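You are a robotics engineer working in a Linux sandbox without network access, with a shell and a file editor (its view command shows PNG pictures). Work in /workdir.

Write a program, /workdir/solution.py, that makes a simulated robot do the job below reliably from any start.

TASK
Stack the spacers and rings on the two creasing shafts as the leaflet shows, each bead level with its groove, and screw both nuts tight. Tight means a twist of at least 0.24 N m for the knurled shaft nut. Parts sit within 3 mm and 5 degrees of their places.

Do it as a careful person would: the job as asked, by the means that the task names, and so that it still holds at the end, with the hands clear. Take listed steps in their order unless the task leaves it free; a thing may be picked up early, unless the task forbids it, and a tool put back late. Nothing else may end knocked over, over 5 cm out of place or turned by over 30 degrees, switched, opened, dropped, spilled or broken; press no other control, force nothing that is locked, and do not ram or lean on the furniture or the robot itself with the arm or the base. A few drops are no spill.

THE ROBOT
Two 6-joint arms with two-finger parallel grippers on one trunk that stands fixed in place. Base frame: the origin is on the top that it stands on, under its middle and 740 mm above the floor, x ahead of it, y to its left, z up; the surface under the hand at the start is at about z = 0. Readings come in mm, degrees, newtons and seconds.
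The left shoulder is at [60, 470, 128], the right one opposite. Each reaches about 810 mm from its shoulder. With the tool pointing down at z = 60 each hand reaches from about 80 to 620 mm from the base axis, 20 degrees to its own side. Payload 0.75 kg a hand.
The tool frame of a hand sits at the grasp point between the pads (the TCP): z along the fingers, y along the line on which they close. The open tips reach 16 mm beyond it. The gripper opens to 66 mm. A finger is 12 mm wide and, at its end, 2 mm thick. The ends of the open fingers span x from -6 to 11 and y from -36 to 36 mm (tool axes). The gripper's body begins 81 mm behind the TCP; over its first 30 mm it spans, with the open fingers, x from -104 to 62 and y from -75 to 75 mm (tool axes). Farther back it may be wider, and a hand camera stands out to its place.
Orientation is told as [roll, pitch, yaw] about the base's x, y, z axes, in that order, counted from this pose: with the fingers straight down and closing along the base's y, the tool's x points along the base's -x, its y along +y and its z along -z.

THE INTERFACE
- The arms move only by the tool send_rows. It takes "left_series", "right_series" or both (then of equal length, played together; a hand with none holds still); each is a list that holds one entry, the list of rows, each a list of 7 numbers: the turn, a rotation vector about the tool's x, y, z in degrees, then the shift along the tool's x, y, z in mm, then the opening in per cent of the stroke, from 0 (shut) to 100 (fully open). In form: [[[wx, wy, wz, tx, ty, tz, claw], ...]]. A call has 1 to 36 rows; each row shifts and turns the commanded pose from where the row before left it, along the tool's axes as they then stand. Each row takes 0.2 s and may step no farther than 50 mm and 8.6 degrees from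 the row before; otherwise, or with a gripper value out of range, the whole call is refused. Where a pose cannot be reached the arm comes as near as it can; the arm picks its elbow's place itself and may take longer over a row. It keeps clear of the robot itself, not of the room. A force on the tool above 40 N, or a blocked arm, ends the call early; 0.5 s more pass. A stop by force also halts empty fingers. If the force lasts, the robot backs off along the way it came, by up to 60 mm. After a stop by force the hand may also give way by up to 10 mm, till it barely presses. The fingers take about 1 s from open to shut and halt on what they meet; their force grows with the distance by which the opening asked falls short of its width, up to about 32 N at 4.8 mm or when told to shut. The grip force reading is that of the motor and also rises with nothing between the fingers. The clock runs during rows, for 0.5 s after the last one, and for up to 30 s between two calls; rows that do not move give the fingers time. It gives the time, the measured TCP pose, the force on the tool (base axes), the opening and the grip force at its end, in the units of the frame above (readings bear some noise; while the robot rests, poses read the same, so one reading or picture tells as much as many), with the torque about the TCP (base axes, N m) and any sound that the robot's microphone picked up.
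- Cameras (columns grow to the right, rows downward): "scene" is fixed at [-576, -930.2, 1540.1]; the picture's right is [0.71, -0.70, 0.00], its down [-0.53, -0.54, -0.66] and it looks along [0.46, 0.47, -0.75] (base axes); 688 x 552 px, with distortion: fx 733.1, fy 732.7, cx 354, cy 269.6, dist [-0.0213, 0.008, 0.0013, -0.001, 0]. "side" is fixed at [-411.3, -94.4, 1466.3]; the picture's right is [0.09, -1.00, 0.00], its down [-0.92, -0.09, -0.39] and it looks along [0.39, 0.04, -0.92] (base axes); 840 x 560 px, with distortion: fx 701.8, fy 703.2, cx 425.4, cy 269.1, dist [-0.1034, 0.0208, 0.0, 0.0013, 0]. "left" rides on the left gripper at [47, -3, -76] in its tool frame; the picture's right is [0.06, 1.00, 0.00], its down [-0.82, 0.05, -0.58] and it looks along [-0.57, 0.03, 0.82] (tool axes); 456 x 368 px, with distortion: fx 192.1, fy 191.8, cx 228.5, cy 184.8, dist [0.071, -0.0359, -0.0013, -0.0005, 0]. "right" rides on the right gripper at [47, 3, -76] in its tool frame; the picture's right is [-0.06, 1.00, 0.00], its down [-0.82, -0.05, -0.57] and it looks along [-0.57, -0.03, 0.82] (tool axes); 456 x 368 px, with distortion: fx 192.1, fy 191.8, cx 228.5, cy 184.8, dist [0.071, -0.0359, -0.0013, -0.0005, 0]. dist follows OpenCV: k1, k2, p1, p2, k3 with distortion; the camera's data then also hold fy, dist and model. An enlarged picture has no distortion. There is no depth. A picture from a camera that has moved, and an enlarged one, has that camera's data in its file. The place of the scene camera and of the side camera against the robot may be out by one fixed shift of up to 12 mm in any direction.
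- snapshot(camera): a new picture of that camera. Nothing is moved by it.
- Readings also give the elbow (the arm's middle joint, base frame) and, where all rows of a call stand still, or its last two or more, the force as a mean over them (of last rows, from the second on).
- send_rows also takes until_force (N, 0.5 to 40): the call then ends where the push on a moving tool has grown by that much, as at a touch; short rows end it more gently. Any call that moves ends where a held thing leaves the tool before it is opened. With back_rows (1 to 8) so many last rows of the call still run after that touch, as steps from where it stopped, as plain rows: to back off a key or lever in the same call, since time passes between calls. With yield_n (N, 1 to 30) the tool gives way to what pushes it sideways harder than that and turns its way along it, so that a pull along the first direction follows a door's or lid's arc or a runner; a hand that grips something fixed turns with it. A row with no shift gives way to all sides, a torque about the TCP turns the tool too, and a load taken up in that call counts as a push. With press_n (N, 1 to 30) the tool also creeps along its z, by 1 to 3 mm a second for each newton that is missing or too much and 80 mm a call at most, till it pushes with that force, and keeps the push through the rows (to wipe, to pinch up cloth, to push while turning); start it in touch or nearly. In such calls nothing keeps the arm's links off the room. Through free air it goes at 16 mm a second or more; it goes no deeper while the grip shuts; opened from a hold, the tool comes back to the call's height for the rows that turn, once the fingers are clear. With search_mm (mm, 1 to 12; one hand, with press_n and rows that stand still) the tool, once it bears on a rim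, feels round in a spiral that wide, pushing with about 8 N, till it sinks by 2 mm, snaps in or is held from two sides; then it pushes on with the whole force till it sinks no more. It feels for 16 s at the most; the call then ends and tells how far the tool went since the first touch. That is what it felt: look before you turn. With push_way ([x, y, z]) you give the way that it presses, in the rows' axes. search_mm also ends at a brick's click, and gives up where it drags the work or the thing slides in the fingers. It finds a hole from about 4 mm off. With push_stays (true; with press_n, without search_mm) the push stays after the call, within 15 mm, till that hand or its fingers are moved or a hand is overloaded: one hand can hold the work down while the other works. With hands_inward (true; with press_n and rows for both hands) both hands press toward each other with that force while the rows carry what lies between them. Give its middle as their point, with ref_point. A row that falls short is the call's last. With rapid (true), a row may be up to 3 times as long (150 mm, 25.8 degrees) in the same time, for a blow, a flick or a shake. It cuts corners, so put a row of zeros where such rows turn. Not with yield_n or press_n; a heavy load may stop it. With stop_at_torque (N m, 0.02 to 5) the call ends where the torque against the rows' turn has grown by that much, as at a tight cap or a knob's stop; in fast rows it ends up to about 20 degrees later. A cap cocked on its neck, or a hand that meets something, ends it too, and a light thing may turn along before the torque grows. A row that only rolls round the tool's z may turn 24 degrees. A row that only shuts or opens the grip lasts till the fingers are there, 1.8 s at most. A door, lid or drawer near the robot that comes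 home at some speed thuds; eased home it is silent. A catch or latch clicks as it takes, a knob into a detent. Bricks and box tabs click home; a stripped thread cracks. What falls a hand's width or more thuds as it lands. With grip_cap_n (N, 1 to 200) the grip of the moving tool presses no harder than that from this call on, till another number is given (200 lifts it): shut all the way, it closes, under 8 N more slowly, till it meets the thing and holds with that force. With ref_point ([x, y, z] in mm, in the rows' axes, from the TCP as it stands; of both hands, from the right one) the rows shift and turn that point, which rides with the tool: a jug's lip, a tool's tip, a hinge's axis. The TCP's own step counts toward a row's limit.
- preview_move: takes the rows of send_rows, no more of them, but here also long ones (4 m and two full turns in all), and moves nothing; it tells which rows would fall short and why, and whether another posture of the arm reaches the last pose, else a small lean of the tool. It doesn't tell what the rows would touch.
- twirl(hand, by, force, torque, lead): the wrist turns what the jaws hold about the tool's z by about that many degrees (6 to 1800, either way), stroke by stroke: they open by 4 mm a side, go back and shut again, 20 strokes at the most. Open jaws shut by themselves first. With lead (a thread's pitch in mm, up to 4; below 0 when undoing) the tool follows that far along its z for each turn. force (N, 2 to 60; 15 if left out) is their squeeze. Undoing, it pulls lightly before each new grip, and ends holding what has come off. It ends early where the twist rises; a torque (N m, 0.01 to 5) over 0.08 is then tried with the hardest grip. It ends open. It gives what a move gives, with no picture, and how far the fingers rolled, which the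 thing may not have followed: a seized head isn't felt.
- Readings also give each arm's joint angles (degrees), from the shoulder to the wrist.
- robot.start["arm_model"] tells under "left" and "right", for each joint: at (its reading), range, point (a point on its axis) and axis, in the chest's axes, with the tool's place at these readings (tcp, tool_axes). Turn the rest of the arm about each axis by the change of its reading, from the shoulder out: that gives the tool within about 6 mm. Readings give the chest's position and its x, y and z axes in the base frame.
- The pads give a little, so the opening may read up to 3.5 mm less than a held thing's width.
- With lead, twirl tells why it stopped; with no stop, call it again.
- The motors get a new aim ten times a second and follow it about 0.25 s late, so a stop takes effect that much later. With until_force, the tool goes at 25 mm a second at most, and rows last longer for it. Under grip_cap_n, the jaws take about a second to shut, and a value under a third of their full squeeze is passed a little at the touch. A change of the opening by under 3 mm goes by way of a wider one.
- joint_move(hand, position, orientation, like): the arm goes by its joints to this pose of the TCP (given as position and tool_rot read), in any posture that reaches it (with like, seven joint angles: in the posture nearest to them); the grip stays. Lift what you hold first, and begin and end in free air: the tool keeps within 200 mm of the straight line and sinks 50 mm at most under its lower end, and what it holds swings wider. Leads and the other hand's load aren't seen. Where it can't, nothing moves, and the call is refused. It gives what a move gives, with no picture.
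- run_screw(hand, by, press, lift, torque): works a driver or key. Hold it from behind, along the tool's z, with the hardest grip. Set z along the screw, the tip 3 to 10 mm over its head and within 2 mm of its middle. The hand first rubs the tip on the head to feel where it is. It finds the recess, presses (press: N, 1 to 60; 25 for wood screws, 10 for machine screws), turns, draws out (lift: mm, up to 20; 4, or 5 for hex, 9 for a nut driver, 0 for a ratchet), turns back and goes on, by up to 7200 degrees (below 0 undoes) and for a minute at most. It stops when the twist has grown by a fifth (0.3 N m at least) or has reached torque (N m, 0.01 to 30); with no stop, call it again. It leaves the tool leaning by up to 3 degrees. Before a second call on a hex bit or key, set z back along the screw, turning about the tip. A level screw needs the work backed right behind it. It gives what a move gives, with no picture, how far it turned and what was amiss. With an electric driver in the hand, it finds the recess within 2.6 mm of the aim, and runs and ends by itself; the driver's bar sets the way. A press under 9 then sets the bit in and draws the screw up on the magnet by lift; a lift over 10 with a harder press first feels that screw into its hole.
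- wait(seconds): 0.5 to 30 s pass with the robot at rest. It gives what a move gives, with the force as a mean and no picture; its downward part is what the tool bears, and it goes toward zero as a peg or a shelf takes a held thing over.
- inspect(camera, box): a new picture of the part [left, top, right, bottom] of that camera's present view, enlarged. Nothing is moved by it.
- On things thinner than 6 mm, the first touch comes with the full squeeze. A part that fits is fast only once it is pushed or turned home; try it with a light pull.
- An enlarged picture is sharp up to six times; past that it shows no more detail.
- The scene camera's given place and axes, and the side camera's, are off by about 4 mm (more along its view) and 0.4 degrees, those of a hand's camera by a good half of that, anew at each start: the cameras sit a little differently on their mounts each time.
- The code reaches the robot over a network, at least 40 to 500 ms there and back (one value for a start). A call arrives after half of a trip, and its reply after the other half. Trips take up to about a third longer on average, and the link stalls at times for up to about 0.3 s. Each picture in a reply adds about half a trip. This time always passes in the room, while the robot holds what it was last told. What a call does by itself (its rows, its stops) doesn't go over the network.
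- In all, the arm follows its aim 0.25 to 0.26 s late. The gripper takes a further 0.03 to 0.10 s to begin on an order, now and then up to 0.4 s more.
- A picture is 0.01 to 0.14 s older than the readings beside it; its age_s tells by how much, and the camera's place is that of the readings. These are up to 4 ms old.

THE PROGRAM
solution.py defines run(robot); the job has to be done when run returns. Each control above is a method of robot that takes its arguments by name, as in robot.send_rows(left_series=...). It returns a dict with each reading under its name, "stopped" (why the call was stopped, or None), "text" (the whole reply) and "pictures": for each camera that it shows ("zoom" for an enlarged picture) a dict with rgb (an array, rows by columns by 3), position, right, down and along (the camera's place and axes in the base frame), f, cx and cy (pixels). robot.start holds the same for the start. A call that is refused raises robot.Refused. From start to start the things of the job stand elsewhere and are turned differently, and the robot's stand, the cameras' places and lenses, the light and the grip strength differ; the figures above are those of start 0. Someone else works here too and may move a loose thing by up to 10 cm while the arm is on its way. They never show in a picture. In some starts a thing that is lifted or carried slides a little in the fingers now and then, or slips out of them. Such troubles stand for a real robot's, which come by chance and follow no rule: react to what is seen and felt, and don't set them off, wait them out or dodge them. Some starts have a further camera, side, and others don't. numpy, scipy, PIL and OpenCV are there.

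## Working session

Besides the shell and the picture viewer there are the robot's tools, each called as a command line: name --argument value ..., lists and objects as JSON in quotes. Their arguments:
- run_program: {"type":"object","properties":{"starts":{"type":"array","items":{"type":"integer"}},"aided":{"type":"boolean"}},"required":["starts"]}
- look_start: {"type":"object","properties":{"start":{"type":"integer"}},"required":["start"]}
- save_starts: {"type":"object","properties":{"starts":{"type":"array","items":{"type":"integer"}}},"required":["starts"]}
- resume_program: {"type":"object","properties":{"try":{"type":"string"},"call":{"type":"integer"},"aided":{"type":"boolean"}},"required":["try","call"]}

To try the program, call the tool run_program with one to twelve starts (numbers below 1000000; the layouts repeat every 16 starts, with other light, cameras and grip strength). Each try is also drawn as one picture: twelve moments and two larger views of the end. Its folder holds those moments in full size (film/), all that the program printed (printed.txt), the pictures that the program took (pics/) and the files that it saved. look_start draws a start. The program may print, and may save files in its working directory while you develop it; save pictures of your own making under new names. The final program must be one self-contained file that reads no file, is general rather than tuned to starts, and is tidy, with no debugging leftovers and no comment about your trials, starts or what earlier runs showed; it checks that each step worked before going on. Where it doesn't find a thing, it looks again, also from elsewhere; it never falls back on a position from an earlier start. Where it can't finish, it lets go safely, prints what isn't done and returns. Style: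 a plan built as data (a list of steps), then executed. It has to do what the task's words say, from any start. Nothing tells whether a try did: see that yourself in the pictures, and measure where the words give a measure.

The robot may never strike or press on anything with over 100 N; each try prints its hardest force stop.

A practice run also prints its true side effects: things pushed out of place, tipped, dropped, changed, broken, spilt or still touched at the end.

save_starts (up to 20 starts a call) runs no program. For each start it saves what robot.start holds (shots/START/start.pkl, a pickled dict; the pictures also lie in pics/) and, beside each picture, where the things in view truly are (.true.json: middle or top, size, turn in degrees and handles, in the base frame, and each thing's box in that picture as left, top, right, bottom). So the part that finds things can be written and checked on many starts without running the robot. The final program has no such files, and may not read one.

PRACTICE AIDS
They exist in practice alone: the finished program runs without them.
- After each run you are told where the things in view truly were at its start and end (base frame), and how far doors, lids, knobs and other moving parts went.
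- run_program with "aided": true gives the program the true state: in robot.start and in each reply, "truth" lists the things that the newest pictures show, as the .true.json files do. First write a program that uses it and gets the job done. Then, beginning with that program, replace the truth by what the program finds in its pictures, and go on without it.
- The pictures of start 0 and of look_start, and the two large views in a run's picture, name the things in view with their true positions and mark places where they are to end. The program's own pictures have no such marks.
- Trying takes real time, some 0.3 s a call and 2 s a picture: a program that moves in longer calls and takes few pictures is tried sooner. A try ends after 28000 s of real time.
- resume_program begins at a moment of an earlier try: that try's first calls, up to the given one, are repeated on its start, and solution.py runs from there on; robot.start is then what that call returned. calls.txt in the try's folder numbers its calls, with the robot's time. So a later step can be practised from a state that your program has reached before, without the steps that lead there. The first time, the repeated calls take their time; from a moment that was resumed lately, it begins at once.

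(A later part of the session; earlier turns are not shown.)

```bash
cd /workdir; cat src/e_room.py src/f_job.py
```

```text
# ---------------------------------------------------------------- what stands where, and how to reach it

def box_points(*spans):
    sides = [np.linspace(low, high, int((high - low) / 13) + 2) for low, high in spans]
    points = np.stack(np.meshgrid(*sides), -1).reshape(-1, 3)
    return points[np.any((points == points.min(0)) | (points == points.max(0)), 1)]


HAND_BODY = np.vstack([box_points((-18, 25), (-76, 76), (-100, -78)),      # rail
                       box_points((38, 63), (-11, 11), (-97, -74)),        # camera
                       box_points((-42, 18), (-21, 21), (-136, -90)),      # motor
                       box_points((-112, -42), (-23, 23), (-138, -97)),    # bracket
                       box_points((-31, 31), (-31, 31), (-232, -140))])    # wrist
FINGER_TIP = np.array([3.7, 0.0, 15.25])
MAST = np.array([[0.0, 0.0, 100.0], [-160.0, 0.0, 565.0]])
WALLS = np.array([455.0, 620.0])   # ahead and to the left of the fixture, which is bolted to the bench
NEAR_EDGE = -222.0                 # the bench's edge on the robot's side of it
NEIGHBOUR = (-575.0, 270.0)        # where the other job's things begin to the right of it, and how high they are
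SHOULDER_ROOM = 112.0   # the robot keeps its hands this far from its shoulders
CRUISE = TIP + 24   # nothing of the hand or its load is lower than this on the way across


def finger_points(width):
    points = []
    for z in (15.5, 8, 0, -10, -20, -32, -44, -56, -68):
        back, front, thick = (np.interp(-z, (-15.5, 45, 56), span)
                              for span in ((-2, -21, -24), (9.5, 29, 31), (3, 27, 27)))
        points += [(x, k * (width / 2 + y), z) for x in np.linspace(back, front, 2 + int((front - back) / 13))
                   for y in (0, thick) for k in (1, -1)]
    return np.array(points)


def leaning_grip(level, depth, lean):
    """The hand's pose with this forward lean, its pads at the level and its fingertips depth beyond that."""
    return frame(level * UP, turn([0, -lean, 0]) @ DOWNWARD) @ frame(depth * UP - FINGER_TIP)


def tips_below(depth, lean):
    return depth * np.cos(np.radians(lean)) + 5 * abs(np.sin(np.radians(lean)))


def grip_on(name, lean):
    """The hand's pose, in the frame of a standing part's foot, when it holds the part with this forward lean."""
    height = KINDS[name].height
    tips = max(3.0, height - 20.0)
    depth = (height - tips) / 2
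    return leaning_grip(tips + tips_below(depth, lean), depth, lean)


def grip_across(name, lean, tilt=90.0):
    """The same with the pads at the middle of a part that rests on the bench, its axis tilted from the upright."""
    kind = KINDS[name]
    middle = kind.height / 2 * np.cos(np.radians(tilt)) + kind.radius * np.sin(np.radians(tilt))
    return leaning_grip(max(middle, 3 + tips_below(7, lean)), 7, lean)


def opening_for(name):
    return min(STROKE, 2 * KINDS[name].radius + 16)


def outside(excess):
    """Signed distance from a solid, given by how far a point exceeds it along each of its axes."""
    return np.linalg.norm(np.maximum(excess, 0), axis=-1) + np.minimum(excess.max(-1), 0)


class Room:
    """The fixture, the leaflet, the robot's own standing parts and the loose parts, as last seen."""

    def __init__(self, arms):
        self.arms = arms
        self.fixture, self.leaflet = None, None
        self.stacks = {shaft: [] for shaft in SHAFTS}
        self.parts = []
        self.barred = []   # ways down (arm, place, lean, heading) that the arm turned out not to follow

    def on_shaft(self, shaft, level):
        return carry(self.fixture, (*SHAFTS[shaft], level))

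    def stack_top(self, shaft):
        return max((foot + KINDS[name].height for name, foot in self.stacks[shaft]), default=COLLAR_TOP)

    def seat(self, name, shaft):
        """The level at which such a part comes to rest when it is let go on the shaft."""
        return THREAD if name == NUT else self.stack_top(shaft)

    def is_barred(self, arm, place, lean, headings):
        barred = np.zeros(np.shape(headings), bool)
        for other, where, other_lean, heading in self.barred:
            if other is arm and np.linalg.norm((where - place)[:2]) < 20 and abs(other_lean - lean) < 13:
                barred |= np.abs((headings - heading + 180) % 360 - 180) < 20
        return barred

    def robot_posts(self):
        """Upright cylinders (x, y, radius, top) that stand for the mast's foot and the arms' bases."""
        x, y, _ = np.mean([arm.shift for arm in self.arms], 0)
        posts = [(x, y, 49, 48), (x, y, 33, 105)]
        for arm in self.arms:
            x, y, _ = arm.chain.shoulder + arm.shift
            posts += [(x, y, 104, 12), (x, y, 76, 82), (x, y, 58, 160), (x - 145, y, 75, 75)]
        return posts

    def gaps(self, points, without=None, through=None):
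        """Each point's distance from all that stands on the bench, but for one part and one shaft's stack."""
        posts = self.robot_posts()
        posts += [(*part.place[:2], part.form.reach, part.form.top) for part in self.parts if part is not without]
        for shaft in SHAFTS:
            x, y, _ = self.on_shaft(shaft, 0)
            posts += [(x, y, 6, TIP), (x, y, 10, SHOULDER), (x, y, 19, COLLAR_TOP)]
            if shaft != through:
                posts.append((x, y, 26.5 if len(self.stacks[shaft]) > 1 else 19, self.stack_top(shaft)))
        posts = np.array(posts, np.float32)
        each = points[..., None, :].astype(np.float32)
        wide = np.hypot(each[..., 0] - posts[:, 0], each[..., 1] - posts[:, 1]) - posts[:, 2]
        high = each[..., 2] - posts[:, 3]
        gaps = [(np.hypot(np.maximum(wide, 0), np.maximum(high, 0)) + np.minimum(np.maximum(wide, high), 0)).min(-1)]
        local = carry(inverse(self.fixture), points)
        gaps += [outside(np.abs(local) - PLATE), outside(np.abs(local) - BLOCK), (WALLS - local[..., :2]).min(-1),
                 np.maximum(local[..., 1] - NEIGHBOUR[0], local[..., 2] - NEIGHBOUR[1])]
        pole = MAST[1] - MAST[0]
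        off = points - MAST[0] - (*posts[0, :2], 0)
        gaps.append(np.linalg.norm(off - np.clip(off @ pole / (pole @ pole), 0, 1)[..., None] * pole, axis=-1) - 18)
        if self.leaflet is not None:
            x, y, z = np.moveaxis(carry(inverse(self.leaflet), points), -1, 0)
            gaps.append(outside(np.stack([0.5 * z - 0.866 * x, np.abs(y) - 210, 0.5 * x + 0.866 * z - 300], -1)) - 6)
        return np.min(gaps, 0)

    def hand_gaps(self, poses, width, **but):
        """The hand's least distance from anything, for each of the poses."""
        points = np.vstack([HAND_BODY, finger_points(width)])
        placed = np.array([carry(pose, points) for pose in poses])
        gaps = [self.gaps(placed, **but), placed[:, :len(HAND_BODY), 2]]
        gaps += [np.linalg.norm(placed - arm.chain.shoulder - arm.shift, axis=-1) - SHOULDER_ROOM for arm in self.arms]
        return np.min([gap.min(1) for gap in gaps], 0)

    def body_gaps(self, poses):
        """The same for the hand without its fingers."""
        return self.gaps(np.array([carry(pose, HAND_BODY) for pose in poses])).min(1)

    def is_free_bench(self, place):
        """Whether a loose part could lie at the place."""
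        x, y, _ = carry(inverse(self.fixture), place)
        return NEAR_EDGE < x and (abs(x) > PLATE[0] + 8 or abs(y) > PLATE[1] + 8) and all(
            np.hypot(place[0] - x, place[1] - y) > radius + 6 for x, y, radius, _ in self.robot_posts())

    def open_places(self, near):
        """Places on the bench with room to put a part down and take it up again, the handiest first."""
        places = grid(np.arange(40, 340, 30), np.arange(-300, 301, 30)).reshape(-1, 3)
        gaps = self.gaps(places + 12 * UP)
        costs = np.linalg.norm(places - near * (1, 1, 0), axis=1) - 5 * np.minimum(gaps, 80)
        return [places[i] for i in np.argsort(costs) if gaps[i] > 42]

    def path_gap(self, arm, path, width, **but):
        """The least distance of hand and forearm from anything, along a path of joint angles."""
        forearm = []
        for q in path:
            points = arm.chain.links(q + arm.offsets)[1] + arm.shift
            forearm += list(np.linspace(points[4], points[2], 9))
        return min(self.hand_gaps([arm.pose_at(q) for q in path], width, **but).min(),
                   self.gaps(np.array(forearm)).min() - 38)

    def conceal(self, view):
        """Leave out of a view the things that are known to be no loose parts."""
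        for x, y, radius, top in self.robot_posts():
            view.hide(drum((x, y, 0), radius - 3, top), 0)
        if self.leaflet is not None:
            view.hide(carry(self.leaflet, BOARD), 0)
        for shaft in SHAFTS:
            view.hide(drum(self.on_shaft(shaft, 25), 22, self.stack_top(shaft) - 25), 0)
            view.hide(drum(self.on_shaft(shaft, 25), 9, TIP - 25), 0)


DETOURS = np.array([(0, -12, 0, 0, 12, 0), (0, -25, 15, 0, 10, 0), (0, -35, 30, 0, 5, 0), (0, 0, -15, 0, 15, 0)], float)
LOWEST = np.array([-180, LEAN_BACK, 25, -180, -180, -180])
LEANS = {0: 0.0, 12: 0.36, -12: 0.36, 24: 1.44, -24: 1.44, 34: 2.9, -41: 40.0}   # and what each counts against a grip
YAWS = np.arange(-150, 151, 15)
TIPPINGS = (   # for a lying part: lean at the pick, lean at the goal, headings against its axis
    [(*leans, (0, 180)) for leans in ((-36, 46), (46, -36), (-25, 46), (46, -25), (34, -36))]
    + [(lean, lean, (0, 180, 90, 270)) for lean in LEANS])


def approaches(room, arm, name, lean, place, lift, easy_yaw, **but):
    """Ways (cost, heading) for the hand to come down with this lean on a part at the place, cheapest first."""
    headings = arm.heading_to(place) + YAWS
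    poses = np.array([spot(place, heading) @ grip_on(name, lean) for heading in headings])
    wrists = poses[:, :3, 3] - WRIST * poses[:, :3, 2] - arm.chain.shoulder
    stretch = np.maximum(np.linalg.norm(wrists, axis=1), np.linalg.norm(wrists + lift * UP, axis=1))
    within = np.flatnonzero((stretch < 584) & ~room.is_barred(arm, place, lean, headings))
    if not len(within):
        return []
    gaps = room.hand_gaps(poses[within], opening_for(name), **but)
    costs = (np.maximum(20 - gaps, 0) ** 2 / 40 + np.maximum(stretch[within] - 540, 0) ** 2 / 400
             + (YAWS[within] / easy_yaw) ** 2)
    return sorted((cost, heading) for cost, gap, heading in zip(costs, gaps, headings[within]) if gap > 2.5)


def descent_is_free(room, arm, name, pose, lift, **but):
    path = [arm.posture_for(arm.lifted(pose, height), exactly=height == 0) for height in np.linspace(0, lift, 4)]
    return all(q is not None for q in path) and room.path_gap(arm, path, opening_for(name), **but) > 2.5


def best_approach(room, arm, name, lean, place, easy_yaw, **but):
    """The cheapest (cost, heading) that the arm can truly follow down from cruising height, or None."""
    lift = CRUISE - place[2]
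    for cost, heading in approaches(room, arm, name, lean, place, lift, easy_yaw, **but)[:8]:
        if descent_is_free(room, arm, name, spot(place, heading) @ grip_on(name, lean), lift, **but):
            return cost, heading
    return None


class Transfer:
    """Which arm takes a part, with what lean, and the hand's headings against the part and at the goal."""

    def __init__(self, cost, arm, lean, pick_heading, put_heading):
        self.cost, self.arm, self.lean = cost, arm, lean
        self.pick_heading, self.put_heading = pick_heading, put_heading


def plan_transfer(room, part, goal, through=None):
    """The easiest way to take a standing part to the goal in one grip, or None."""
    best = None
    for lean, cost in LEANS.items():
        for arm in room.arms:
            if best is not None and cost >= best.cost:
                continue
            put = best_approach(room, arm, part.name, lean, goal, 40, without=part, through=through)
            pick = put and best_approach(room, arm, part.name, lean, part.place * (1, 1, 0), 110, without=part)
            if pick and (best is None or cost + pick[0] + put[0] < best.cost):
                best = Transfer(cost + pick[0] + put[0], arm, lean, pick[1], put[1])
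    return best


def plan_tipping(room, part):
    """A transfer, its goal and the lean there, that stand up a lying part or else move it into the open."""
    for lean, new_lean, headings in TIPPINGS:
        for arm in room.arms:
            for heading in headings:
                pose = spot(part.place * (1, 1, 0), part.heading + heading) @ grip_across(part.name, lean)
                if room.is_barred(arm, part.place, lean, part.heading + heading) or not descent_is_free(
                        room, arm, part.name, pose, CRUISE, without=part):
                    continue
                for place in room.open_places((part.place + arm.chain.shoulder + (250, 0, 0)) / 2)[:20]:
                    put = best_approach(room, arm, part.name, new_lean, place, 40, without=part)
                    if put:
                        return Transfer(put[0], arm, lean, heading, put[1]), place, new_lean
    raise Trouble(f"the {part.name} lies where no hand can take it")


def plan_turnover(room, arm, name):
    """An open place and a heading at which the arm can come down upright and with both leans of a full tipping."""
    for place in room.open_places(arm.chain.shoulder * (1, 0.55, 0) + (120, 0, 0)):
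        for heading in arm.heading_to(place) + np.array(sorted(YAWS, key=abs)[:13]):
            grips = [spot(place, heading) @ grip_on(name, lean) for lean in (*TIPPINGS[0][:2], 0)]
            if all(descent_is_free(room, arm, name, grip, CRUISE) for grip in grips):
                return place, heading
    raise Trouble(f"there is no room to turn the {name} over")


# ---------------------------------------------------------------- looking about

BENCH_MIDDLE, BENCH_HALF = np.array([180.0, 0.0]), np.array([290.0, 510.0])
SEARCH_PLACES = np.array([(x, side * y, 0) for x, y in ((210, 160), (30, 150), (380, 130), (300, 380), (-40, 280), (90, 0))
                          for side in (1, -1)], float)
CALIBRATION_LOOKS = ((75, 0, 0, 50), (60, 25, 0, 40), (55, 60, 0, 30), (55, -20, 0, 30),
                     (55, -60, 0, 30), (130, 0, 20, 25), (50, 0, 20, 25), (90, 0, 0, 20))
SIDESTEPS = ((0, 0), (45, 25), (-25, -30), (70, -15))


class Overlook:
    """A fixed camera, set right by where it shows the fixture."""

    def __init__(self, robot, name):
        self.robot, self.name = robot, name
        self.lens, self.pose = Lens(robot.start["pictures"][name]), camera_pose(robot.start["pictures"][name])
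        self.anchor = np.eye(4)

    def look(self, points):
        box = self.lens.box(carry(inverse(self.anchor @ self.pose), points))
        picture = self.robot.inspect(camera=self.name, box=box)["pictures"]["zoom"]
        return View(picture, self.anchor @ camera_pose(picture))


def patch(middle, half, top=45.0):
    return np.array([(middle[0] + i * half[0], middle[1] + j * half[1], z)
                     for i in (-1, 1) for j in (-1, 1) for z in (0, top)])


def apart(parts):
    """The surest of the parts, leaving out those that would overlap a surer one."""
    kept = []
    for part in sorted(parts, key=lambda part: -part.score):
        if all(np.linalg.norm((part.place - other.place)[:2]) > part.kind.face + other.kind.face - 4 for other in kept):
            kept.append(part)
    return kept


class Worker:
    """Moves the arms about the room and keeps the picture of the room up to date."""

    def __init__(self, robot):
        self.arms = [Arm(robot, name) for name in ("left", "right")]
        self.cameras = [Overlook(robot, name) for name in robot.start["pictures"] if name not in ("left", "right")]
        self.room = Room(self.arms)
        self.setbacks = 0
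        self.fallen = ()   # names of parts that are looked for on their sides too

    def nearest_arm(self, place):
        return min(self.arms, key=lambda arm: np.linalg.norm(place - arm.chain.shoulder))

    def rest_pose(self, arm):
        return frame(arm.chain.shoulder + (285, 0, 190), DOWNWARD)

    def rise(self, arm):
        low = carry(arm.pose, FINGER_TIP)[2]
        if arm.load:
            low = min(low, arm.foot[2])
        if low < CRUISE - 7:
            arm.slide(arm.lifted(arm.pose, CRUISE + 3 - low), 25)

    def cross(self, arm, pose):
        """Go up to cruising height and over to a pose up there, with the other arm out of the way."""
        for other in self.arms:
            if other is not arm:
                self.park(other)
        self.swing_over(arm, pose)

    def swing_over(self, arm, pose):
        goal = arm.posture_for(pose, 2)
        if goal is None:
            raise Trouble("the pose is out of reach")
        self.rise(arm)
        middle = (arm.q + goal) / 2
        routes = [[goal]] + [[np.maximum(middle + bend, LOWEST), goal] for bend in DETOURS]
        gaps = []
        for route in routes:
            path = np.vstack([np.linspace(a, b, 9)[1:] for a, b in zip([arm.q] + route, route)])
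            gaps.append(self.room.path_gap(arm, path[:-1], STROKE) if self.room.fixture is not None else np.inf)
            if gaps[-1] > 15:
                break
        if max(gaps) < 0:
            raise Trouble("there is no free way across")
        for q in routes[int(np.argmax(gaps))]:
            arm.swing_to(q)

    def park(self, arm):
        if np.linalg.norm(arm.pose[:3, 3] - self.rest_pose(arm)[:3, 3]) > 40:
            self.swing_over(arm, self.rest_pose(arm))

    def take_vantage(self, arm, place, short=60.0, yaw=0.0, lean=0.0, above=20.0):
        """Bring the hand's camera to where it has the place in view: somewhere else after each setback."""
        back, spin = SIDESTEPS[self.setbacks % len(SIDESTEPS)]
        out = (place - arm.chain.shoulder) * (1, 1, 0)
        for retreat in (0, 30, 60, 100, 140):
            reach = np.clip(np.linalg.norm(out) - short - back - retreat, 205, 470 + 3 * lean)
            where = arm.chain.shoulder * (1, 1, 0) + reach * unit(out) + (CRUISE + above) * UP
            pose = spot(where, arm.heading_to(place) + yaw + spin) @ frame(axes=turn([0, -lean, 0]) @ DOWNWARD)
            q = arm.posture_for(pose)
            if q is not None and (self.room.fixture is None or self.room.path_gap(arm, [q], STROKE) > 15):
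                return self.cross(arm, pose)
        raise Trouble("there is no room to look from")

    def lookouts(self):
        """The fixed cameras, and then, for as long as more are asked for, the hands held high."""
        yield self.cameras
        for arm in self.arms:
            self.take_vantage(arm, np.r_[BENCH_MIDDLE, 0], 130, 0, 0, 130)
            yield [arm]

    def find_standing_things(self):
        """Find the fixture and the leaflet, and set the fixed cameras right by the fixture."""
        for arm in self.arms:
            self.park(arm)
        fixture, leaflets = None, []
        for cameras in self.lookouts():
            seen = []
            for camera in cameras:
                view = camera.look(patch((260, 0), (280, 330), 150))
                fit = find_fixture(view)
                if fit and fit.score > 0.4:
                    near = camera.look(carry(fit.pose, patch((0, 0), (50, 130), TIP)))
                    fit = best_fit(near, fixture_shape({}), fit.pose, (0.4, 0.4, 3, 10, 10, 6), 6)
                seen.append((camera, fit if fit and fit.score > 0.4 else None, find_leaflet(view)))
            for camera, fit, leaflet in sorted(seen, key=lambda entry: -entry[1].score if entry[1] else 0):
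                if fit and fixture is None:
                    fixture = spot(fit.pose[:3, 3] * (1, 1, 0), heading_of(fit.pose))
                anchor = fixture @ inverse(fit.pose) if fit else np.eye(4)
                if camera in self.cameras:
                    camera.anchor = anchor
                if leaflet and leaflet.score > 0.3:
                    leaflets.append((leaflet.score, anchor @ leaflet.pose))
            if fixture is not None and leaflets:
                self.room.fixture, self.room.leaflet = fixture, max(leaflets, key=lambda entry: entry[0])[1]
                return
        raise Trouble("the fixture or the leaflet is not in sight")

    def sight_fixture(self, arm, search=False):
        """Look at the fixture from the hand and correct the arm by it; tells whether it was seen."""
        fixture, shape = self.room.fixture, fixture_shape(self.room.stacks)
        view = arm.look(carry(fixture, patch((0, 0), (45, 128), TIP + 6)))
        if arm.load:
            kind = KINDS[arm.load]
            view.hide(carry(arm.pose @ arm.held, drum((0, 0, -1), kind.radius + 1, kind.height + 2)))
        hand = carry(inverse(fixture), view.place)
        fit = wide_fit(view, shape, fixture) if search else best_fit(view, shape, fixture, spread_about(hand, 1.5, 4), 7)
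        if fit.score < (0.6 if search else 0.45) or fit.count < 60:
            return False
        fit = fit_shape([view], shape, fit.pose, spread_about(hand, 5, 20), None, (2, 2))
        noise = np.linalg.inv(fit.sureness + 1e-3 * np.eye(6)) + spread_about(hand, 0.2, 0.5)
        seen = inverse(arm.pose) @ fit.pose
        arm.learn((arm.q.copy(), inverse(fixture), seen, np.linalg.cholesky(np.linalg.inv(noise)).T))
        tip = (*SHAFTS[min(SHAFTS, key=lambda shaft: np.linalg.norm(SHAFTS[shaft] - hand[:2]))], TIP)
        arm.touchup = frame(carry(fixture, tip) - carry(arm.pose @ seen, tip))
        return True

    def calibrate(self, name):
        """Learn how the arm and its camera truly stand, from a few looks at the fixture."""
        arm = next(arm for arm in self.arms if arm.name == name)
        arm.forget()
        arm.set_opening(STROKE)
        mounted, seen = arm.find_mount(), False
        for look in CALIBRATION_LOOKS:
            self.take_vantage(arm, self.room.fixture[:3, 3], *look)
            mounted = mounted or arm.find_mount()
            seen = mounted and self.sight_fixture(arm, len(arm.sightings) < 5)
        if not seen or len(arm.sightings) < 6 or np.linalg.norm(arm.touchup[:3, 3]) > 3:
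            raise Trouble(f"the looks of the {name} hand's camera at the fixture do not agree")

    def parts_in(self, view, middle, half, tilt):
        self.room.conceal(view)
        parts = find_parts(view, middle, half, (tilt, tilt, 10, 9, 9, 2), self.fallen)
        return [part for part in parts if self.room.is_free_bench(part.place)]

    def survey(self):
        """Look for loose parts all over the bench with the fixed cameras."""
        for arm in self.arms:
            self.park(arm)
        found = []
        half = BENCH_HALF / (1, 3)
        for camera in self.cameras:
            for share in (-2, 0, 2):
                middle = BENCH_MIDDLE + share * half * (0, 1)
                found += self.parts_in(camera.look(patch(middle, half + 20)), middle, half, 0.4)
        self.room.parts = apart(found + self.room.parts)

    def look_over(self, arm, place):
        """Look down from the hand on the bench round the place; brings the parts there up to date and gives them."""
        self.take_vantage(arm, place)
        view = arm.look(patch(place, (125, 125)))
        found = self.parts_in(view, place[:2], (130, 130), 0.7)
        unseen = [part for part in self.room.parts if np.abs(part.place - place).max() > 130
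                  or not view.shows(view.project(drum(part.place, 20, part.form.top))).all()]
        for part in found:
            part.score += 1
        self.room.parts = apart(found + unseen)
        return [part for part in found if part in self.room.parts]
```

```bash
cd /workdir; cat src/g_fit.py src/z_main.py
```

```text
# ---------------------------------------------------------------- handling the parts

TIGHT, AIMED_TWIST = 0.24, 0.52
TWIST_DOUBT = 0.12   # how much of a twist reading may be the wrist's own friction
NUT_STROKE, MOST_STROKES = 300.0, 20


class Fitter(Worker):
    """Carries out the steps of the plan."""

    def __init__(self, robot):
        super().__init__(robot)
        self.last_held = None   # where a part was last in the fingers, as long as it is not known where it went
        self.threaded = False   # whether that was with the shaft through it

    def leads(self, name, goal, shaft):
        """Arms and places to look for such a part, the most promising first."""
        def known():
            options = [(None if part.lies else plan_transfer(self.room, part, goal, shaft), part.place)
                       for part in self.room.parts if part.name == name]
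            for transfer, place in sorted(options, key=lambda option: option[0].cost if option[0] else np.inf):
                yield transfer.arm if transfer else self.nearest_arm(place), place

        if self.last_held is not None:
            place, self.last_held = self.last_held * (1, 1, 0), None
            yield self.nearest_arm(place), place
        yield from known()
        self.survey()
        yield from known()
        for place in sorted(SEARCH_PLACES, key=lambda place: place[1] < 0):
            yield self.nearest_arm(place + (0, 1, 0)), place

    def locate(self, name, goal, shaft):
        """Such a part, freshly seen from a hand."""
        self.fallen = (name,) if self.setbacks else ()
        for arm, place in self.leads(name, goal, shaft):
            parts = [part for part in self.look_over(arm, place) if part.name == name]
            if parts:
                return min(parts, key=lambda part: np.linalg.norm(part.place - place))
        raise Trouble(f"no {name} is in sight")

    def examine(self, arm, part):
        """Measure the part's place from close by. After a setback it may be leaning on something."""
        form, expected = part.form, spot(part.place, part.heading)
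        view = arm.look(drum(part.place, form.reach + 14, form.top))
        fit = best_fit(view, form.shape, expected, (0.6, 0.6, 3, 10, 10, 2.5), 12)
        if fit.score < 0.6 and self.setbacks and not part.lies:
            leaning = [spot(part.place * (1, 1, 0) + 4 * UP) @ frame(axes=turn(axis)) for axis in hoop(14, 8)]
            fit = max(fit, best_fit(view, form.shape, expected, (12, 12, 3, 10, 10, 4), 12, leaning),
                      key=lambda fit: fit.score)
        if fit.score < 0.45 or not -6 < fit.pose[2, 3] < 10:
            raise Trouble(f"the {part.name} is not where it was")
        part.move_to(fit.pose)

    def check_load(self, arm):
        """Measure how the part sits between the fingers."""
        kind = KINDS[arm.load]
        if not arm.holds:
            raise Trouble(f"the {arm.load} is not in the fingers")
        expected = arm.pose @ arm.held
        view = arm.look(carry(expected, drum((0, 0, -4), kind.radius + 6, kind.height + 8)))
        middle = frame(kind.height / 2 * UP)
        variants = [expected @ middle @ nudge([0, tilt, 0, 0, 0, 0]) @ inverse(middle) for tilt in (-20, -10, 10, 20)]
        fit = best_fit(view, kind.shape, expected, (1.0, 8, 0.1, 5, 1.0, 5), 9, variants)
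        if fit.score < 0.4:
            raise Trouble(f"the {arm.load} does not sit well in the fingers")
        arm.held = inverse(arm.pose) @ fit.pose

    def pick(self, part, transfer):
        """Come down on the part, checking its place on the way, grip it and lift it a little."""
        arm, grip = transfer.arm, (grip_across if part.lies else grip_on)(part.name, transfer.lean)
        tips = carry(grip, FINGER_TIP)[2]

        def under():
            return spot(part.place, part.heading + transfer.pick_heading)

        def over(level):
            return arm.lifted(under() @ grip, level - tips)

        arm.touchup, arm.opening = np.eye(4), opening_for(part.name)
        self.cross(arm, over(CRUISE))
        if not arm.would_reach([over(level) for level in (130, 64, tips)]):
            self.room.barred.append((arm, part.place, transfer.lean, heading_of(under())))
            raise Trouble(f"the hand cannot come down on the {part.name} this way")
        for level in (64, part.form.top + 7):
            arm.slide(over(level), 25)
            self.examine(arm, part)
        arm.settle(over(part.form.top + 5), 1.2)
        arm.slide(over(tips + 3), 8)
        arm.settle(over(tips), 0.9, 3)
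        if arm.presses:
            arm.slide(raised(arm.pose, 1.5), 8)
        arm.held = inverse(arm.pose) @ under()
        arm.held[1, 3] = 0
        arm.grip(part.kind.height if part.lies and transfer.pick_heading % 180 else 2 * part.kind.face)
        arm.load, arm.lean = part.name, transfer.lean
        self.room.parts.remove(part)
        arm.slide(arm.lifted(arm.pose, 50), 15)
        if not arm.holds:
            raise Trouble(f"the {part.name} is not in the fingers")
        if not part.lies:
            self.check_load(arm)

    def lower(self, arm, level, pose=None, pace=6.0):
        """Lower the load's foot to the level, toward a pose or else straight down; tells whether it got there."""
        for _ in range(3):
            arm.slide(raised(arm.pose, level - arm.foot[2]) if pose is None else pose, pace)
            if arm.foot[2] < level + 2.5 or arm.presses:
                break
        return arm.foot[2] < level + 2.5

    def release(self, arm):
        arm.set_opening(opening_for(arm.load))
        arm.load = None
        self.rise(arm)

    def put_down(self, arm, place, heading):
        """Stand the load on the bench."""
        self.cross(arm, arm.carrying(place + CRUISE * UP, heading))
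        arm.slide(arm.carrying(place + 14 * UP, heading), 25)
        self.lower(arm, 0.5, arm.carrying(place + 0.5 * UP, heading))
        self.room.parts.append(Part(arm.load, place))
        self.release(arm)

    def tip(self, part, transfer, place, lean):
        """Take a part and set it down at the place with another lean, which tips it from side to end or back."""
        arm, swung = transfer.arm, abs(lean - transfer.lean)
        self.pick(part, transfer)
        self.rise(arm)
        arm.held, arm.lean = inverse(grip_across(part.name, lean, 90 - swung if part.lies else swung)), lean
        self.put_down(arm, place, transfer.put_heading)

    def turn_over(self, arm):
        """Set the load down and tip it twice the same way, so that it stands on its other end."""
        name, (lean, new_lean, _) = arm.load, TIPPINGS[0]
        place, heading = plan_turnover(self.room, arm, name)
        self.put_down(arm, place, heading)
        for form in (KINDS[name].standing, KINDS[name].lying):
            self.room.parts[-1] = part = Part(name, place, form=form, heading=heading)
            self.tip(part, Transfer(0, arm, lean, 0, heading), place, new_lean)

    def relay(self, part, goal, shaft):
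        """Move a part that no single grip takes to its goal to a place from where one does."""
        for place in self.room.open_places((part.place + goal) / 2)[:12]:
            transfer = plan_transfer(self.room, part, place)
            if transfer and plan_transfer(self.room, Part(part.name, place), goal, shaft):
                self.pick(part, transfer)
                return self.put_down(transfer.arm, place, transfer.put_heading)
        raise Trouble(f"the {part.name} lies where no hand can take it")

    def fetch(self, name, shaft):
        """Take up such a part with a grip that suits the shaft."""
        goal = self.room.on_shaft(shaft, max(self.room.seat(name, shaft), 110))
        for _ in range(4):
            part = self.locate(name, goal, shaft)
            if part.lies:
                self.tip(part, *plan_tipping(self.room, part))
                continue
            transfer = plan_transfer(self.room, part, goal, shaft)
            if transfer:
                self.pick(part, transfer)
                return transfer
            self.relay(part, goal, shaft)
        raise Trouble(f"no grip takes the {name} to the shaft")

    def bring_over(self, arm, shaft, heading):
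        """Look at load and tip side by side, then bring the load to just above the tip."""
        aside = turn([0, 0, heading]) @ (KINDS[arm.load].radius + 3, 0, 0)
        poses = [arm.carrying(self.room.on_shaft(shaft, CRUISE) + share * aside, heading) for share in (1, 0.5, 0)]
        poses = [pose for pose in poses if arm.posture_for(pose, 2) is not None]
        if not poses:
            self.room.barred.append((arm, self.room.on_shaft(shaft, 0), arm.lean, heading))
            raise Trouble(f"the hand cannot hold the {arm.load} over the shaft this way")
        self.cross(arm, poses[0])
        self.check_load(arm)
        self.sight_fixture(arm)
        arm.slide(arm.carrying(self.room.on_shaft(shaft, TIP + 20), heading), 10)
        self.check_load(arm)

    def get_past(self, arm, shaft, heading, edge):
        """Lower the load over an edge of the shaft, feeling for the way if it bears on it; tells whether it did."""
        def at(level):
            return arm.carrying(self.room.on_shaft(shaft, level), heading)

        for _ in range(3):   # the joints hold a line best while none of them turns back
            self.lower(arm, edge + 12, at(edge + 12))
            self.lower(arm, edge + 5, at(edge + 5), 2)
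            if np.linalg.norm((arm.foot - self.room.on_shaft(shaft, edge))[:2]) < 1.3:
                break
        if not self.lower(arm, edge - 6, at(edge - 6), 2):
            arm.feel_for_hole(-UP)
        return arm.foot[2] < edge - 3.5

    def thread_on(self, arm, shaft, heading):
        """Lower the load along the shaft as far as the hand can go; tells whether it went on."""
        seat = self.room.seat(arm.load, shaft)
        edges = [edge for edge in (TIP, SHOULDER - 2) if edge > seat]
        if not all(self.get_past(arm, shaft, heading, edge) for edge in edges):
            return False
        self.check_load(arm)
        if arm.foot[2] > edges[-1] - 2.5:
            return False
        levels = np.arange(arm.foot[2], seat + 1, -2.0)
        lowest = seat + 1
        if len(levels):
            free = self.room.body_gaps([raised(arm.pose, level - arm.foot[2]) for level in levels]) > 5
            lowest = lowest if free.all() else levels[max(np.argmin(free) - 1, 0)]
            for level in [*np.arange(levels[0] - 18, lowest + 5, -20), lowest]:
                if not self.lower(arm, level):
                    break
        return True

    def level_of(self, arm, name, shaft, level):
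        """How high the foot of such a part sits on the shaft, near this level; None if there is none."""
        kind, foot = KINDS[name], self.room.on_shaft(shaft, level)
        shape = Shape()
        kind.add_to(shape, (0, 0), 0, 48)
        shape.tube((0, 0), 0, SHOULDER - level, 9.7)
        shape.tube((0, 0), 0, TIP - level, 5.8)
        for short, yaw in ((110, 0), (85, 30), (130, -25)):
            self.take_vantage(arm, foot, short, yaw)
            self.sight_fixture(arm)
            view = arm.look(drum(foot - 10 * UP, kind.radius + 12, kind.height + 25))
            fit = best_fit(view, shape, frame(foot), (0.3, 0.3, 0.1, 0.8, 0.8, 4), 3)
            if fit.score > 0.55:
                return fit.pose[2, 3]
        return None

    def is_seated(self, arm, name, shaft, seat):
        level = self.level_of(arm, name, shaft, seat)
        return level is not None and abs(level - seat) < 3

    def astride(self, shaft, level, heading):
        """The upright hand's pose with its fingertips on both sides of the shaft at the level."""
        return spot(self.room.on_shaft(shaft, level), heading) @ frame(axes=DOWNWARD) @ frame(-FINGER_TIP)

    def press_level(self, arm, name, shaft, spin):
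        """Press with both fingertips on the face of a part that may hang cocked on the shaft."""
        height, heading = KINDS[name].height, arm.heading_to(self.room.on_shaft(shaft, 0)) + spin
        top = max(self.room.seat(name, shaft), SHOULDER) + height + 10
        arm.opening = 24.5
        self.cross(arm, self.astride(shaft, max(CRUISE, top), heading))
        arm.slide(self.astride(shaft, top + 8, heading), 10)
        arm.settle(self.astride(shaft, top, heading), 1.2, 4)
        for level in np.arange(top - 4, max(self.room.seat(name, shaft) + height, SHOULDER - 10), -4):
            arm.slide(self.astride(shaft, level, heading), 3)
            if arm.presses:
                break
        self.rise(arm)
        arm.opening = STROKE

    def see_down(self, arm, name, shaft):
        """Tells whether the part is on its seat, after helping it down if it was not."""
        seat = self.room.seat(name, shaft)
        for spin in (90, 0, 45):
            if self.is_seated(arm, name, shaft, seat):
                return True
            if name == NUT and self.is_seated(arm, name, shaft, self.room.stack_top(shaft)):
                self.turn_over(self.take_off_nut(shaft))
                raise Trouble("the nut slid over the thread, so it was taken off and turned over")
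            arm = self.nearest_arm(self.room.on_shaft(shaft, 0))
            self.press_level(arm, name, shaft, -arm.side * spin)
        return self.is_seated(arm, name, shaft, seat)

    def stack(self, name, shaft):
        """Put the next part on a shaft, unless it has got onto it in an earlier try."""
        tip = self.room.on_shaft(shaft, TIP)
        slipped_here = self.last_held is not None and np.linalg.norm((self.last_held - tip)[:2]) < 25
        seated = slipped_here and self.see_down(self.nearest_arm(tip), name, shaft)
        if not seated and not self.threaded:
            transfer = self.fetch(name, shaft)
            arm, heading = transfer.arm, transfer.put_heading
            for _ in range(3):
                self.bring_over(arm, shaft, heading)
                if self.thread_on(arm, shaft, heading):
                    break
            else:
                raise Trouble(f"the {name} does not go onto the shaft")
            self.last_held, self.threaded = tip, True
            self.release(arm)
            seated = self.see_down(arm, name, shaft)
        if not seated:
            raise Trouble(f"the {name} is not down on its seat")
        self.last_held, self.threaded, self.room.barred = None, False, []
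        self.room.stacks[shaft].append((name, self.room.seat(name, shaft)))

    def reach_for_nut(self, shaft):
        """Bring the nearer hand upright over the shaft; gives its arm."""
        tip = self.room.on_shaft(shaft, TIP)
        arm = self.nearest_arm(tip)
        self.take_vantage(arm, tip, 50)
        self.sight_fixture(arm)
        arm.opening = opening_for(NUT) + 4
        self.cross(arm, spot(tip + 40 * UP, arm.heading_to(tip)) @ frame(axes=DOWNWARD))
        return arm

    def take_off_nut(self, shaft):
        """Lift off a nut that lies loose on the stack; gives the arm that holds it."""
        arm, level = self.reach_for_nut(shaft), self.room.stack_top(shaft)
        self.grip_nut(arm, shaft, level, level)
        arm.load, arm.lean = NUT, 0
        arm.held = inverse(arm.pose) @ spot(self.room.on_shaft(shaft, level), heading_of(arm.pose))
        self.last_held, self.threaded = None, False
        arm.slide(raised(arm.pose, TIP + 8 - level), 3)
        self.check_load(arm)
        return arm

    def grip_nut(self, arm, shaft, seat, level):
        """Wind the open hand back, centre it on the nut near this level and shut it; gives the nut's level."""
        kind = KINDS[NUT]
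        arm.set_opening(opening_for(NUT) + 4)
        if arm.roll(arm.side * arm.q[5] - NUT_STROKE / 2, 22):
            raise Trouble("the open hand met something")
        foot = self.room.on_shaft(shaft, level)
        view = arm.look(drum(foot - 4 * UP, kind.radius + 10, kind.height + 8))
        fit = best_fit(view, kind.shape, frame(foot), (0.5, 0.5, 0.1, 2, 2, 2), 6)
        if fit.score > 0.4:
            arm.touchup = frame((foot - fit.pose[:3, 3]) * (1, 1, 0)) @ arm.touchup
            level = fit.pose[2, 3]
        pose = spot(self.room.on_shaft(shaft, seat + 3 + FINGER_TIP[2]), heading_of(arm.pose)) @ frame(axes=DOWNWARD)
        if np.linalg.norm(arm.pose[:3, 3] - pose[:3, 3]) > 8:
            arm.slide(pose, 8)
        arm.settle(pose, 1.2, 3)
        arm.grip(2 * kind.face)
        if not arm.holds:
            raise Trouble("the nut is not between the fingers")
        return level

    def twist_home(self, arm):
        """Turn the gripped nut on in small steps while the twist grows; gives the twist that it bore."""
        readings, borne = [0.0, 0.0], 0.0
        while borne < AIMED_TWIST and len(readings) < 16:
            arm.roll(2, 2)
            readings.append(arm.twist)
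            borne = max(borne, np.median(readings[-3:]))
        return borne

    def tighten(self, shaft):
        """Run the nut down its thread stroke by stroke, and twist it tight."""
        stack = self.room.stacks[shaft]
        seat, level = stack[-2][1] + KINDS[stack[-2][0]].height, stack[-1][1]
        arm = self.reach_for_nut(shaft)
        advance = PITCH * NUT_STROKE / 360
        stiff, twists = False, []
        for _ in range(MOST_STROKES):
            level = self.grip_nut(arm, shaft, seat, level)
            stack[-1] = (NUT, level)
            near = level < seat + 3
            if stiff and near:
                twists.append(self.twist_home(arm))
                if twists[-1] >= AIMED_TWIST or sum(twist > TIGHT + TWIST_DOUBT for twist in twists) == 3:
                    break
                stiff = twists[-1] > 0.2
                continue
            forward = 2 * advance if level > THREAD - 1.5 else advance
            by = min(NUT_STROKE, NUT_STROKE / 2 + arm.side * arm.q[5])
            stiff = arm.roll(by, 8.5 if near else 20, forward, stop_at_torque=0.2)
            level = level if stiff else max(seat, level - advance)
        arm.set_opening(opening_for(NUT) + 4)
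        self.rise(arm)
        if max(twists, default=0) <= TIGHT + TWIST_DOUBT:
            raise Trouble("the nut does not come tight")
        stack[-1] = (NUT, seat)
        if not self.is_seated(arm, NUT, shaft, seat):
            raise Trouble("the nut is not down on the stack")

    def let_go(self):
        """Stand on the bench whatever a hand still holds, and lift the open hands clear."""
        for arm in self.arms:
            arm.aim = arm.q + SAG
            if arm.load and arm.holds:
                for place in self.room.open_places(arm.foot):
                    approach = best_approach(self.room, arm, arm.load, arm.lean, place, 60)
                    if approach:
                        self.put_down(arm, place, approach[1])
                        break
            elif arm.load:
                self.last_held = arm.foot
                self.release(arm)
            else:
                arm.set_opening(max(arm.opening, opening_for(NUT)))
                self.rise(arm)

    def stand_back(self):
        for arm in self.arms:
            self.park(arm)


# ---------------------------------------------------------------- the plan

LEAFLET = [
    {"bead": "blue spacer", "groove": "red spacer"},
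    {"bead": "brass bead ring", "groove": "black groove ring"},
    {"bead": "silver spacer", "groove": "purple spacer"},
    {"bead": "brass bead ring", "groove": "black groove ring"},
    {"bead": "orange spacer", "groove": "green spacer"},
]
TRIES = 8


def make_plan():
    """The job as a list of steps: what is to be done in words, the method that does it, its arguments."""
    plan = [("find the fixture and the leaflet", Fitter.find_standing_things, ())]
    plan += [(f"calibrate the {name} arm", Fitter.calibrate, (name,)) for name in ("left", "right")]
    plan.append(("find the loose parts", Fitter.survey, ()))
    for layer in LEAFLET:
        plan += [(f"put the {name} on the {shaft} shaft", Fitter.stack, (name, shaft)) for shaft, name in layer.items()]
    for shaft in SHAFTS:
        plan.append((f"put the nut on the {shaft} shaft", Fitter.stack, (NUT, shaft)))
        plan.append((f"screw the nut on the {shaft} shaft tight", Fitter.tighten, (shaft,)))
    return plan


def carry_out(robot, fitter, words, method, arguments=()):
    """Try a step, with the hands freed after each setback; tells whether it worked."""
    for setbacks in range(TRIES):
        fitter.setbacks = setbacks
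        try:
            if setbacks:
                fitter.let_go()
            method(fitter, *arguments)
            return True
        except (Trouble, robot.Refused) as trouble:
            print(f"Setback in '{words}': {trouble}")
    return False


def run(robot):
    fitter, plan = Fitter(robot), make_plan()
    while plan and carry_out(robot, fitter, *plan[0]):
        plan.pop(0)
    if plan:
        carry_out(robot, fitter, "let go", Fitter.let_go)
    carry_out(robot, fitter, "stand back", Fitter.stand_back)
    for words, _, _ in plan:
        print("Not done:", words)
    if not plan:
        print("Both shafts are stacked and both nuts are tight.")
```

```bash
cd /workdir; cat dev/stat.py; cat exp/dbg.py; ls runs | tail -15; ls runs/033_start47
```

```text
import sys,re,glob,numpy as np
np.set_printoptions(precision=2,suppress=True,linewidth=200)
for d in sorted(sum((glob.glob(f'/workdir/runs/{int(a):03d}_*') for a in sys.argv[1:]),[])):
    L=open(d+'/trace.txt').read().split('\n');S={}
    for l in L:
        m=re.search(r'#(\d+) (\w+) (\S+) ([\d.]+) (\d+) \[(.*)\] z (\S+)',l)
        if m: S.setdefault(m[2],[]).append((float(m[4]),int(m[1]),m[3],np.array(m[6].split(),float),float(m[7])))
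    out=[]
    for k,v in S.items():
        if k=='find_standing_things': continue
        v.sort(key=lambda e:e[0]);z=[e[4] if k=='examine' else e[3][5] for e in v]
        out.append(f"{k[:5]} {v[0][0]}#{v[0][1]}{v[0][2]},{v[min(1,len(v)-1)][0]}/{v[len(v)//2][0]}"+(f" z{min(z):.0f}..{max(z):.0f}" if k in('examine','level_of') else ''))
    tw=[re.search(r'twist (\S+)',L[i-1])[1] for i,l in enumerate(L) if 'slide rise' in l and 'roll' in L[i-1]]
    F=max(float(re.search(r'F \[(.*?)\]',l)[1].split()[2]) for l in L if ' F [' in l)
    print(d.split('/')[-1],' | '.join(out),'| twist',tw,'Fz',F,'feel',sum('feel_for' in l and 'slide' not in l for l in L),'relay',sum(' relay' in l for l in L))
    for l in L:
        if ('TEXT' in l or 'TROUBLE' in l) and 'torque grew' not in l: print('    ',l[:170])


import time,pickle,os,sys,traceback
np.set_printoptions(precision=1,suppress=True,linewidth=200)
LOG=[];TXT=open('trace.txt','w');T0=time.time()
def say(*a): print(f'{JOB.robot.n:4d}',*a,file=TXT,flush=True)
def keep(view,**k): LOG.append(dict(jpg=cv2.imencode('.png',view.rgb)[1],f=view.f,centre=view.centre,pose=view.pose.copy(),hidden=np.packbits(view.hidden),fixture=JOB.room.fixture,truth=JOB.robot.truth,**k))
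_bf=best_fit
def best_fit(view,shape,expected,doubt,slack,variants=()):
    f=_bf(view,shape,expected,doubt,slack,variants);who=sys._getframe(1).f_code.co_name
    name=[n for n,k in KINDS.items() if k.shape is shape]+[n+'/' for n,k in KINDS.items() if k.lying.shape is shape]
    name=name[0] if name else sys._getframe(1).f_locals['name'] if who=='level_of' else {k:list(v) for k,v in JOB.room.stacks.items()}
    say(f'  #{len(LOG)}',who,name[:3] if isinstance(name,str) else '-',round(f.score,2),f.count,step_of(inverse(expected)@f.pose),'z',f.pose[2,3].round(1))
    keep(view,who=who,name=name,expected=expected,fit=f.pose,score=f.score)
    return f
_fp=find_parts
def find_parts(view,middle,half,doubt,fallen=()):
    P=_fp(view,middle,half,doubt,fallen)
    say(f'  #{len(LOG)} parts',[(p.name[:3]+('/%d'%p.heading if p.lies else ''),round(float(p.score),2),*p.place[:2].round().astype(int).tolist()) for p in P])
    keep(view,who='parts',middle=middle,half=half,doubt=doubt,found=[(p.name+'/'*p.lies,spot(p.place,p.heading),p.score) for p in P])
    return P
_sl=Arm.slide
def slide(self,pose,pace=20.):
    try: _sl(self,pose,pace)
    finally: say('    slide',sys._getframe(1).f_code.co_name,'z',round(pose[2,3],1),'err',self.pose[:3,3]-pose[:3,3],turn_of(pose[:3,:3].T@self.pose[:3,:3]),'F',self.force,'w',self.width)
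Arm.slide=slide
_ro=Arm.roll
def roll(self,by,pace,forward=0.,**k):
    r=_ro(self,by,pace,forward,**k);say('    roll',round(by,1),pace,'q5',self.q[5].round(1),'twist',round(self.twist,2),'tcp',self.pose[:3,3],'w',self.width,bool(r));return r
Arm.roll=roll
def wrap(cls,name):
    f=getattr(cls,name)
    def g(self,*a,**k):
        say(name,*[x.name if hasattr(x,'name') else (x.arm.name,x.lean,round(x.pick_heading),round(x.put_heading)) if isinstance(x,Transfer) else x for x in a])
        try: return f(self,*a,**k)
        except Trouble as t:
            if name in('stack','tighten','calibrate'): say('TROUBLE',t)
            raise
        finally:
            if name=='calibrate': say([(x.offsets,x.shift,step_of(x.remount)) for x in self.arms if x.name==a[0]])
            if name in('stack','tighten','survey'): STATES[self.robot.n]=state_of(self)
    setattr(cls,name,g)
for n in('stack','pick','look_over','bring_over','release','calibrate','survey','tighten','relay','put_down','let_go','press_level','tip','turn_over','take_off_nut'): wrap(Fitter,n)
wrap(Arm,'feel_for_hole')
STATES={}
def dump():
    pickle.dump(LOG,open('log.pkl','wb'));pickle.dump((JOB.robot.start,STATES),open('state.pkl','wb'))
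def state_of(J):
    return pickle.dumps(dict(arms=[{k:v for k,v in vars(a).items() if k not in('robot','chain','lens')} for a in J.arms],fixture=J.room.fixture,leaflet=J.room.leaflet,stacks=J.room.stacks,anchors=[c.anchor for c in J.cameras],parts=[(p.name,frame(p.place),p.score) for p in J.room.parts]))

class Spy:
    def __init__(s,r): s.r=r;s.start=r.start;s.Refused=r.Refused;s.truth=None;s.n=0;s.press=''
    def __getattr__(s,n):
        f=getattr(s.r,n)
        def g(**k):
            x=f(**k);s.n+=1
            if x.get('truth'): s.truth=x['truth']
            if n not in('inspect','preview_move'):
                L=[l for l in x['text'].split('\n') if not l.startswith(('left_','right_','chest','time_s','left joints','right joints','stops so far','hardest press'))]
                if L: say('    TEXT',x['time_s'],' | '.join(L)[:300])
            return x
        return g
_init=Fitter.__init__
def init(self,robot):
    global JOB
    JOB=self;self.robot=robot if isinstance(robot,Spy) else Spy(robot);_init(self,self.robot)
Fitter.__init__=init
def resumed(robot,run,call):
    start,states=pickle.load(open(f'/workdir/runs/{run}/state.pkl','rb'));S=pickle.loads(states[call])
    sp=Spy(robot);sp.start=start;sp.n=call;J=Fitter(sp)
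    for a,d in zip(J.arms,S['arms']): vars(a).update(d);a.read(robot.start);a.aim=a.q+SAG
    J.room.fixture,J.room.leaflet,J.room.stacks=S['fixture'],S['leaflet'],S['stacks']
    for c,x in zip(J.cameras,S['anchors']): c.anchor=x
    J.room.parts=[Part(p[0],p[1][:3,3],p[2]) for p in S['parts']]
    return J
_run=run
def run(robot):
    try: _run(robot)
    except Exception: print(traceback.format_exc()[-500:])
    dump()
031_start27
032_start34
032_start45
033_start35
033_start36
033_start37
033_start38
033_start39
033_start40
033_start41
033_start42
033_start43
033_start44
033_start46
033_start47
calls.txt
film
film.png
log.pkl
pics
printed.txt
solution.py
state.pkl
trace.txt
```

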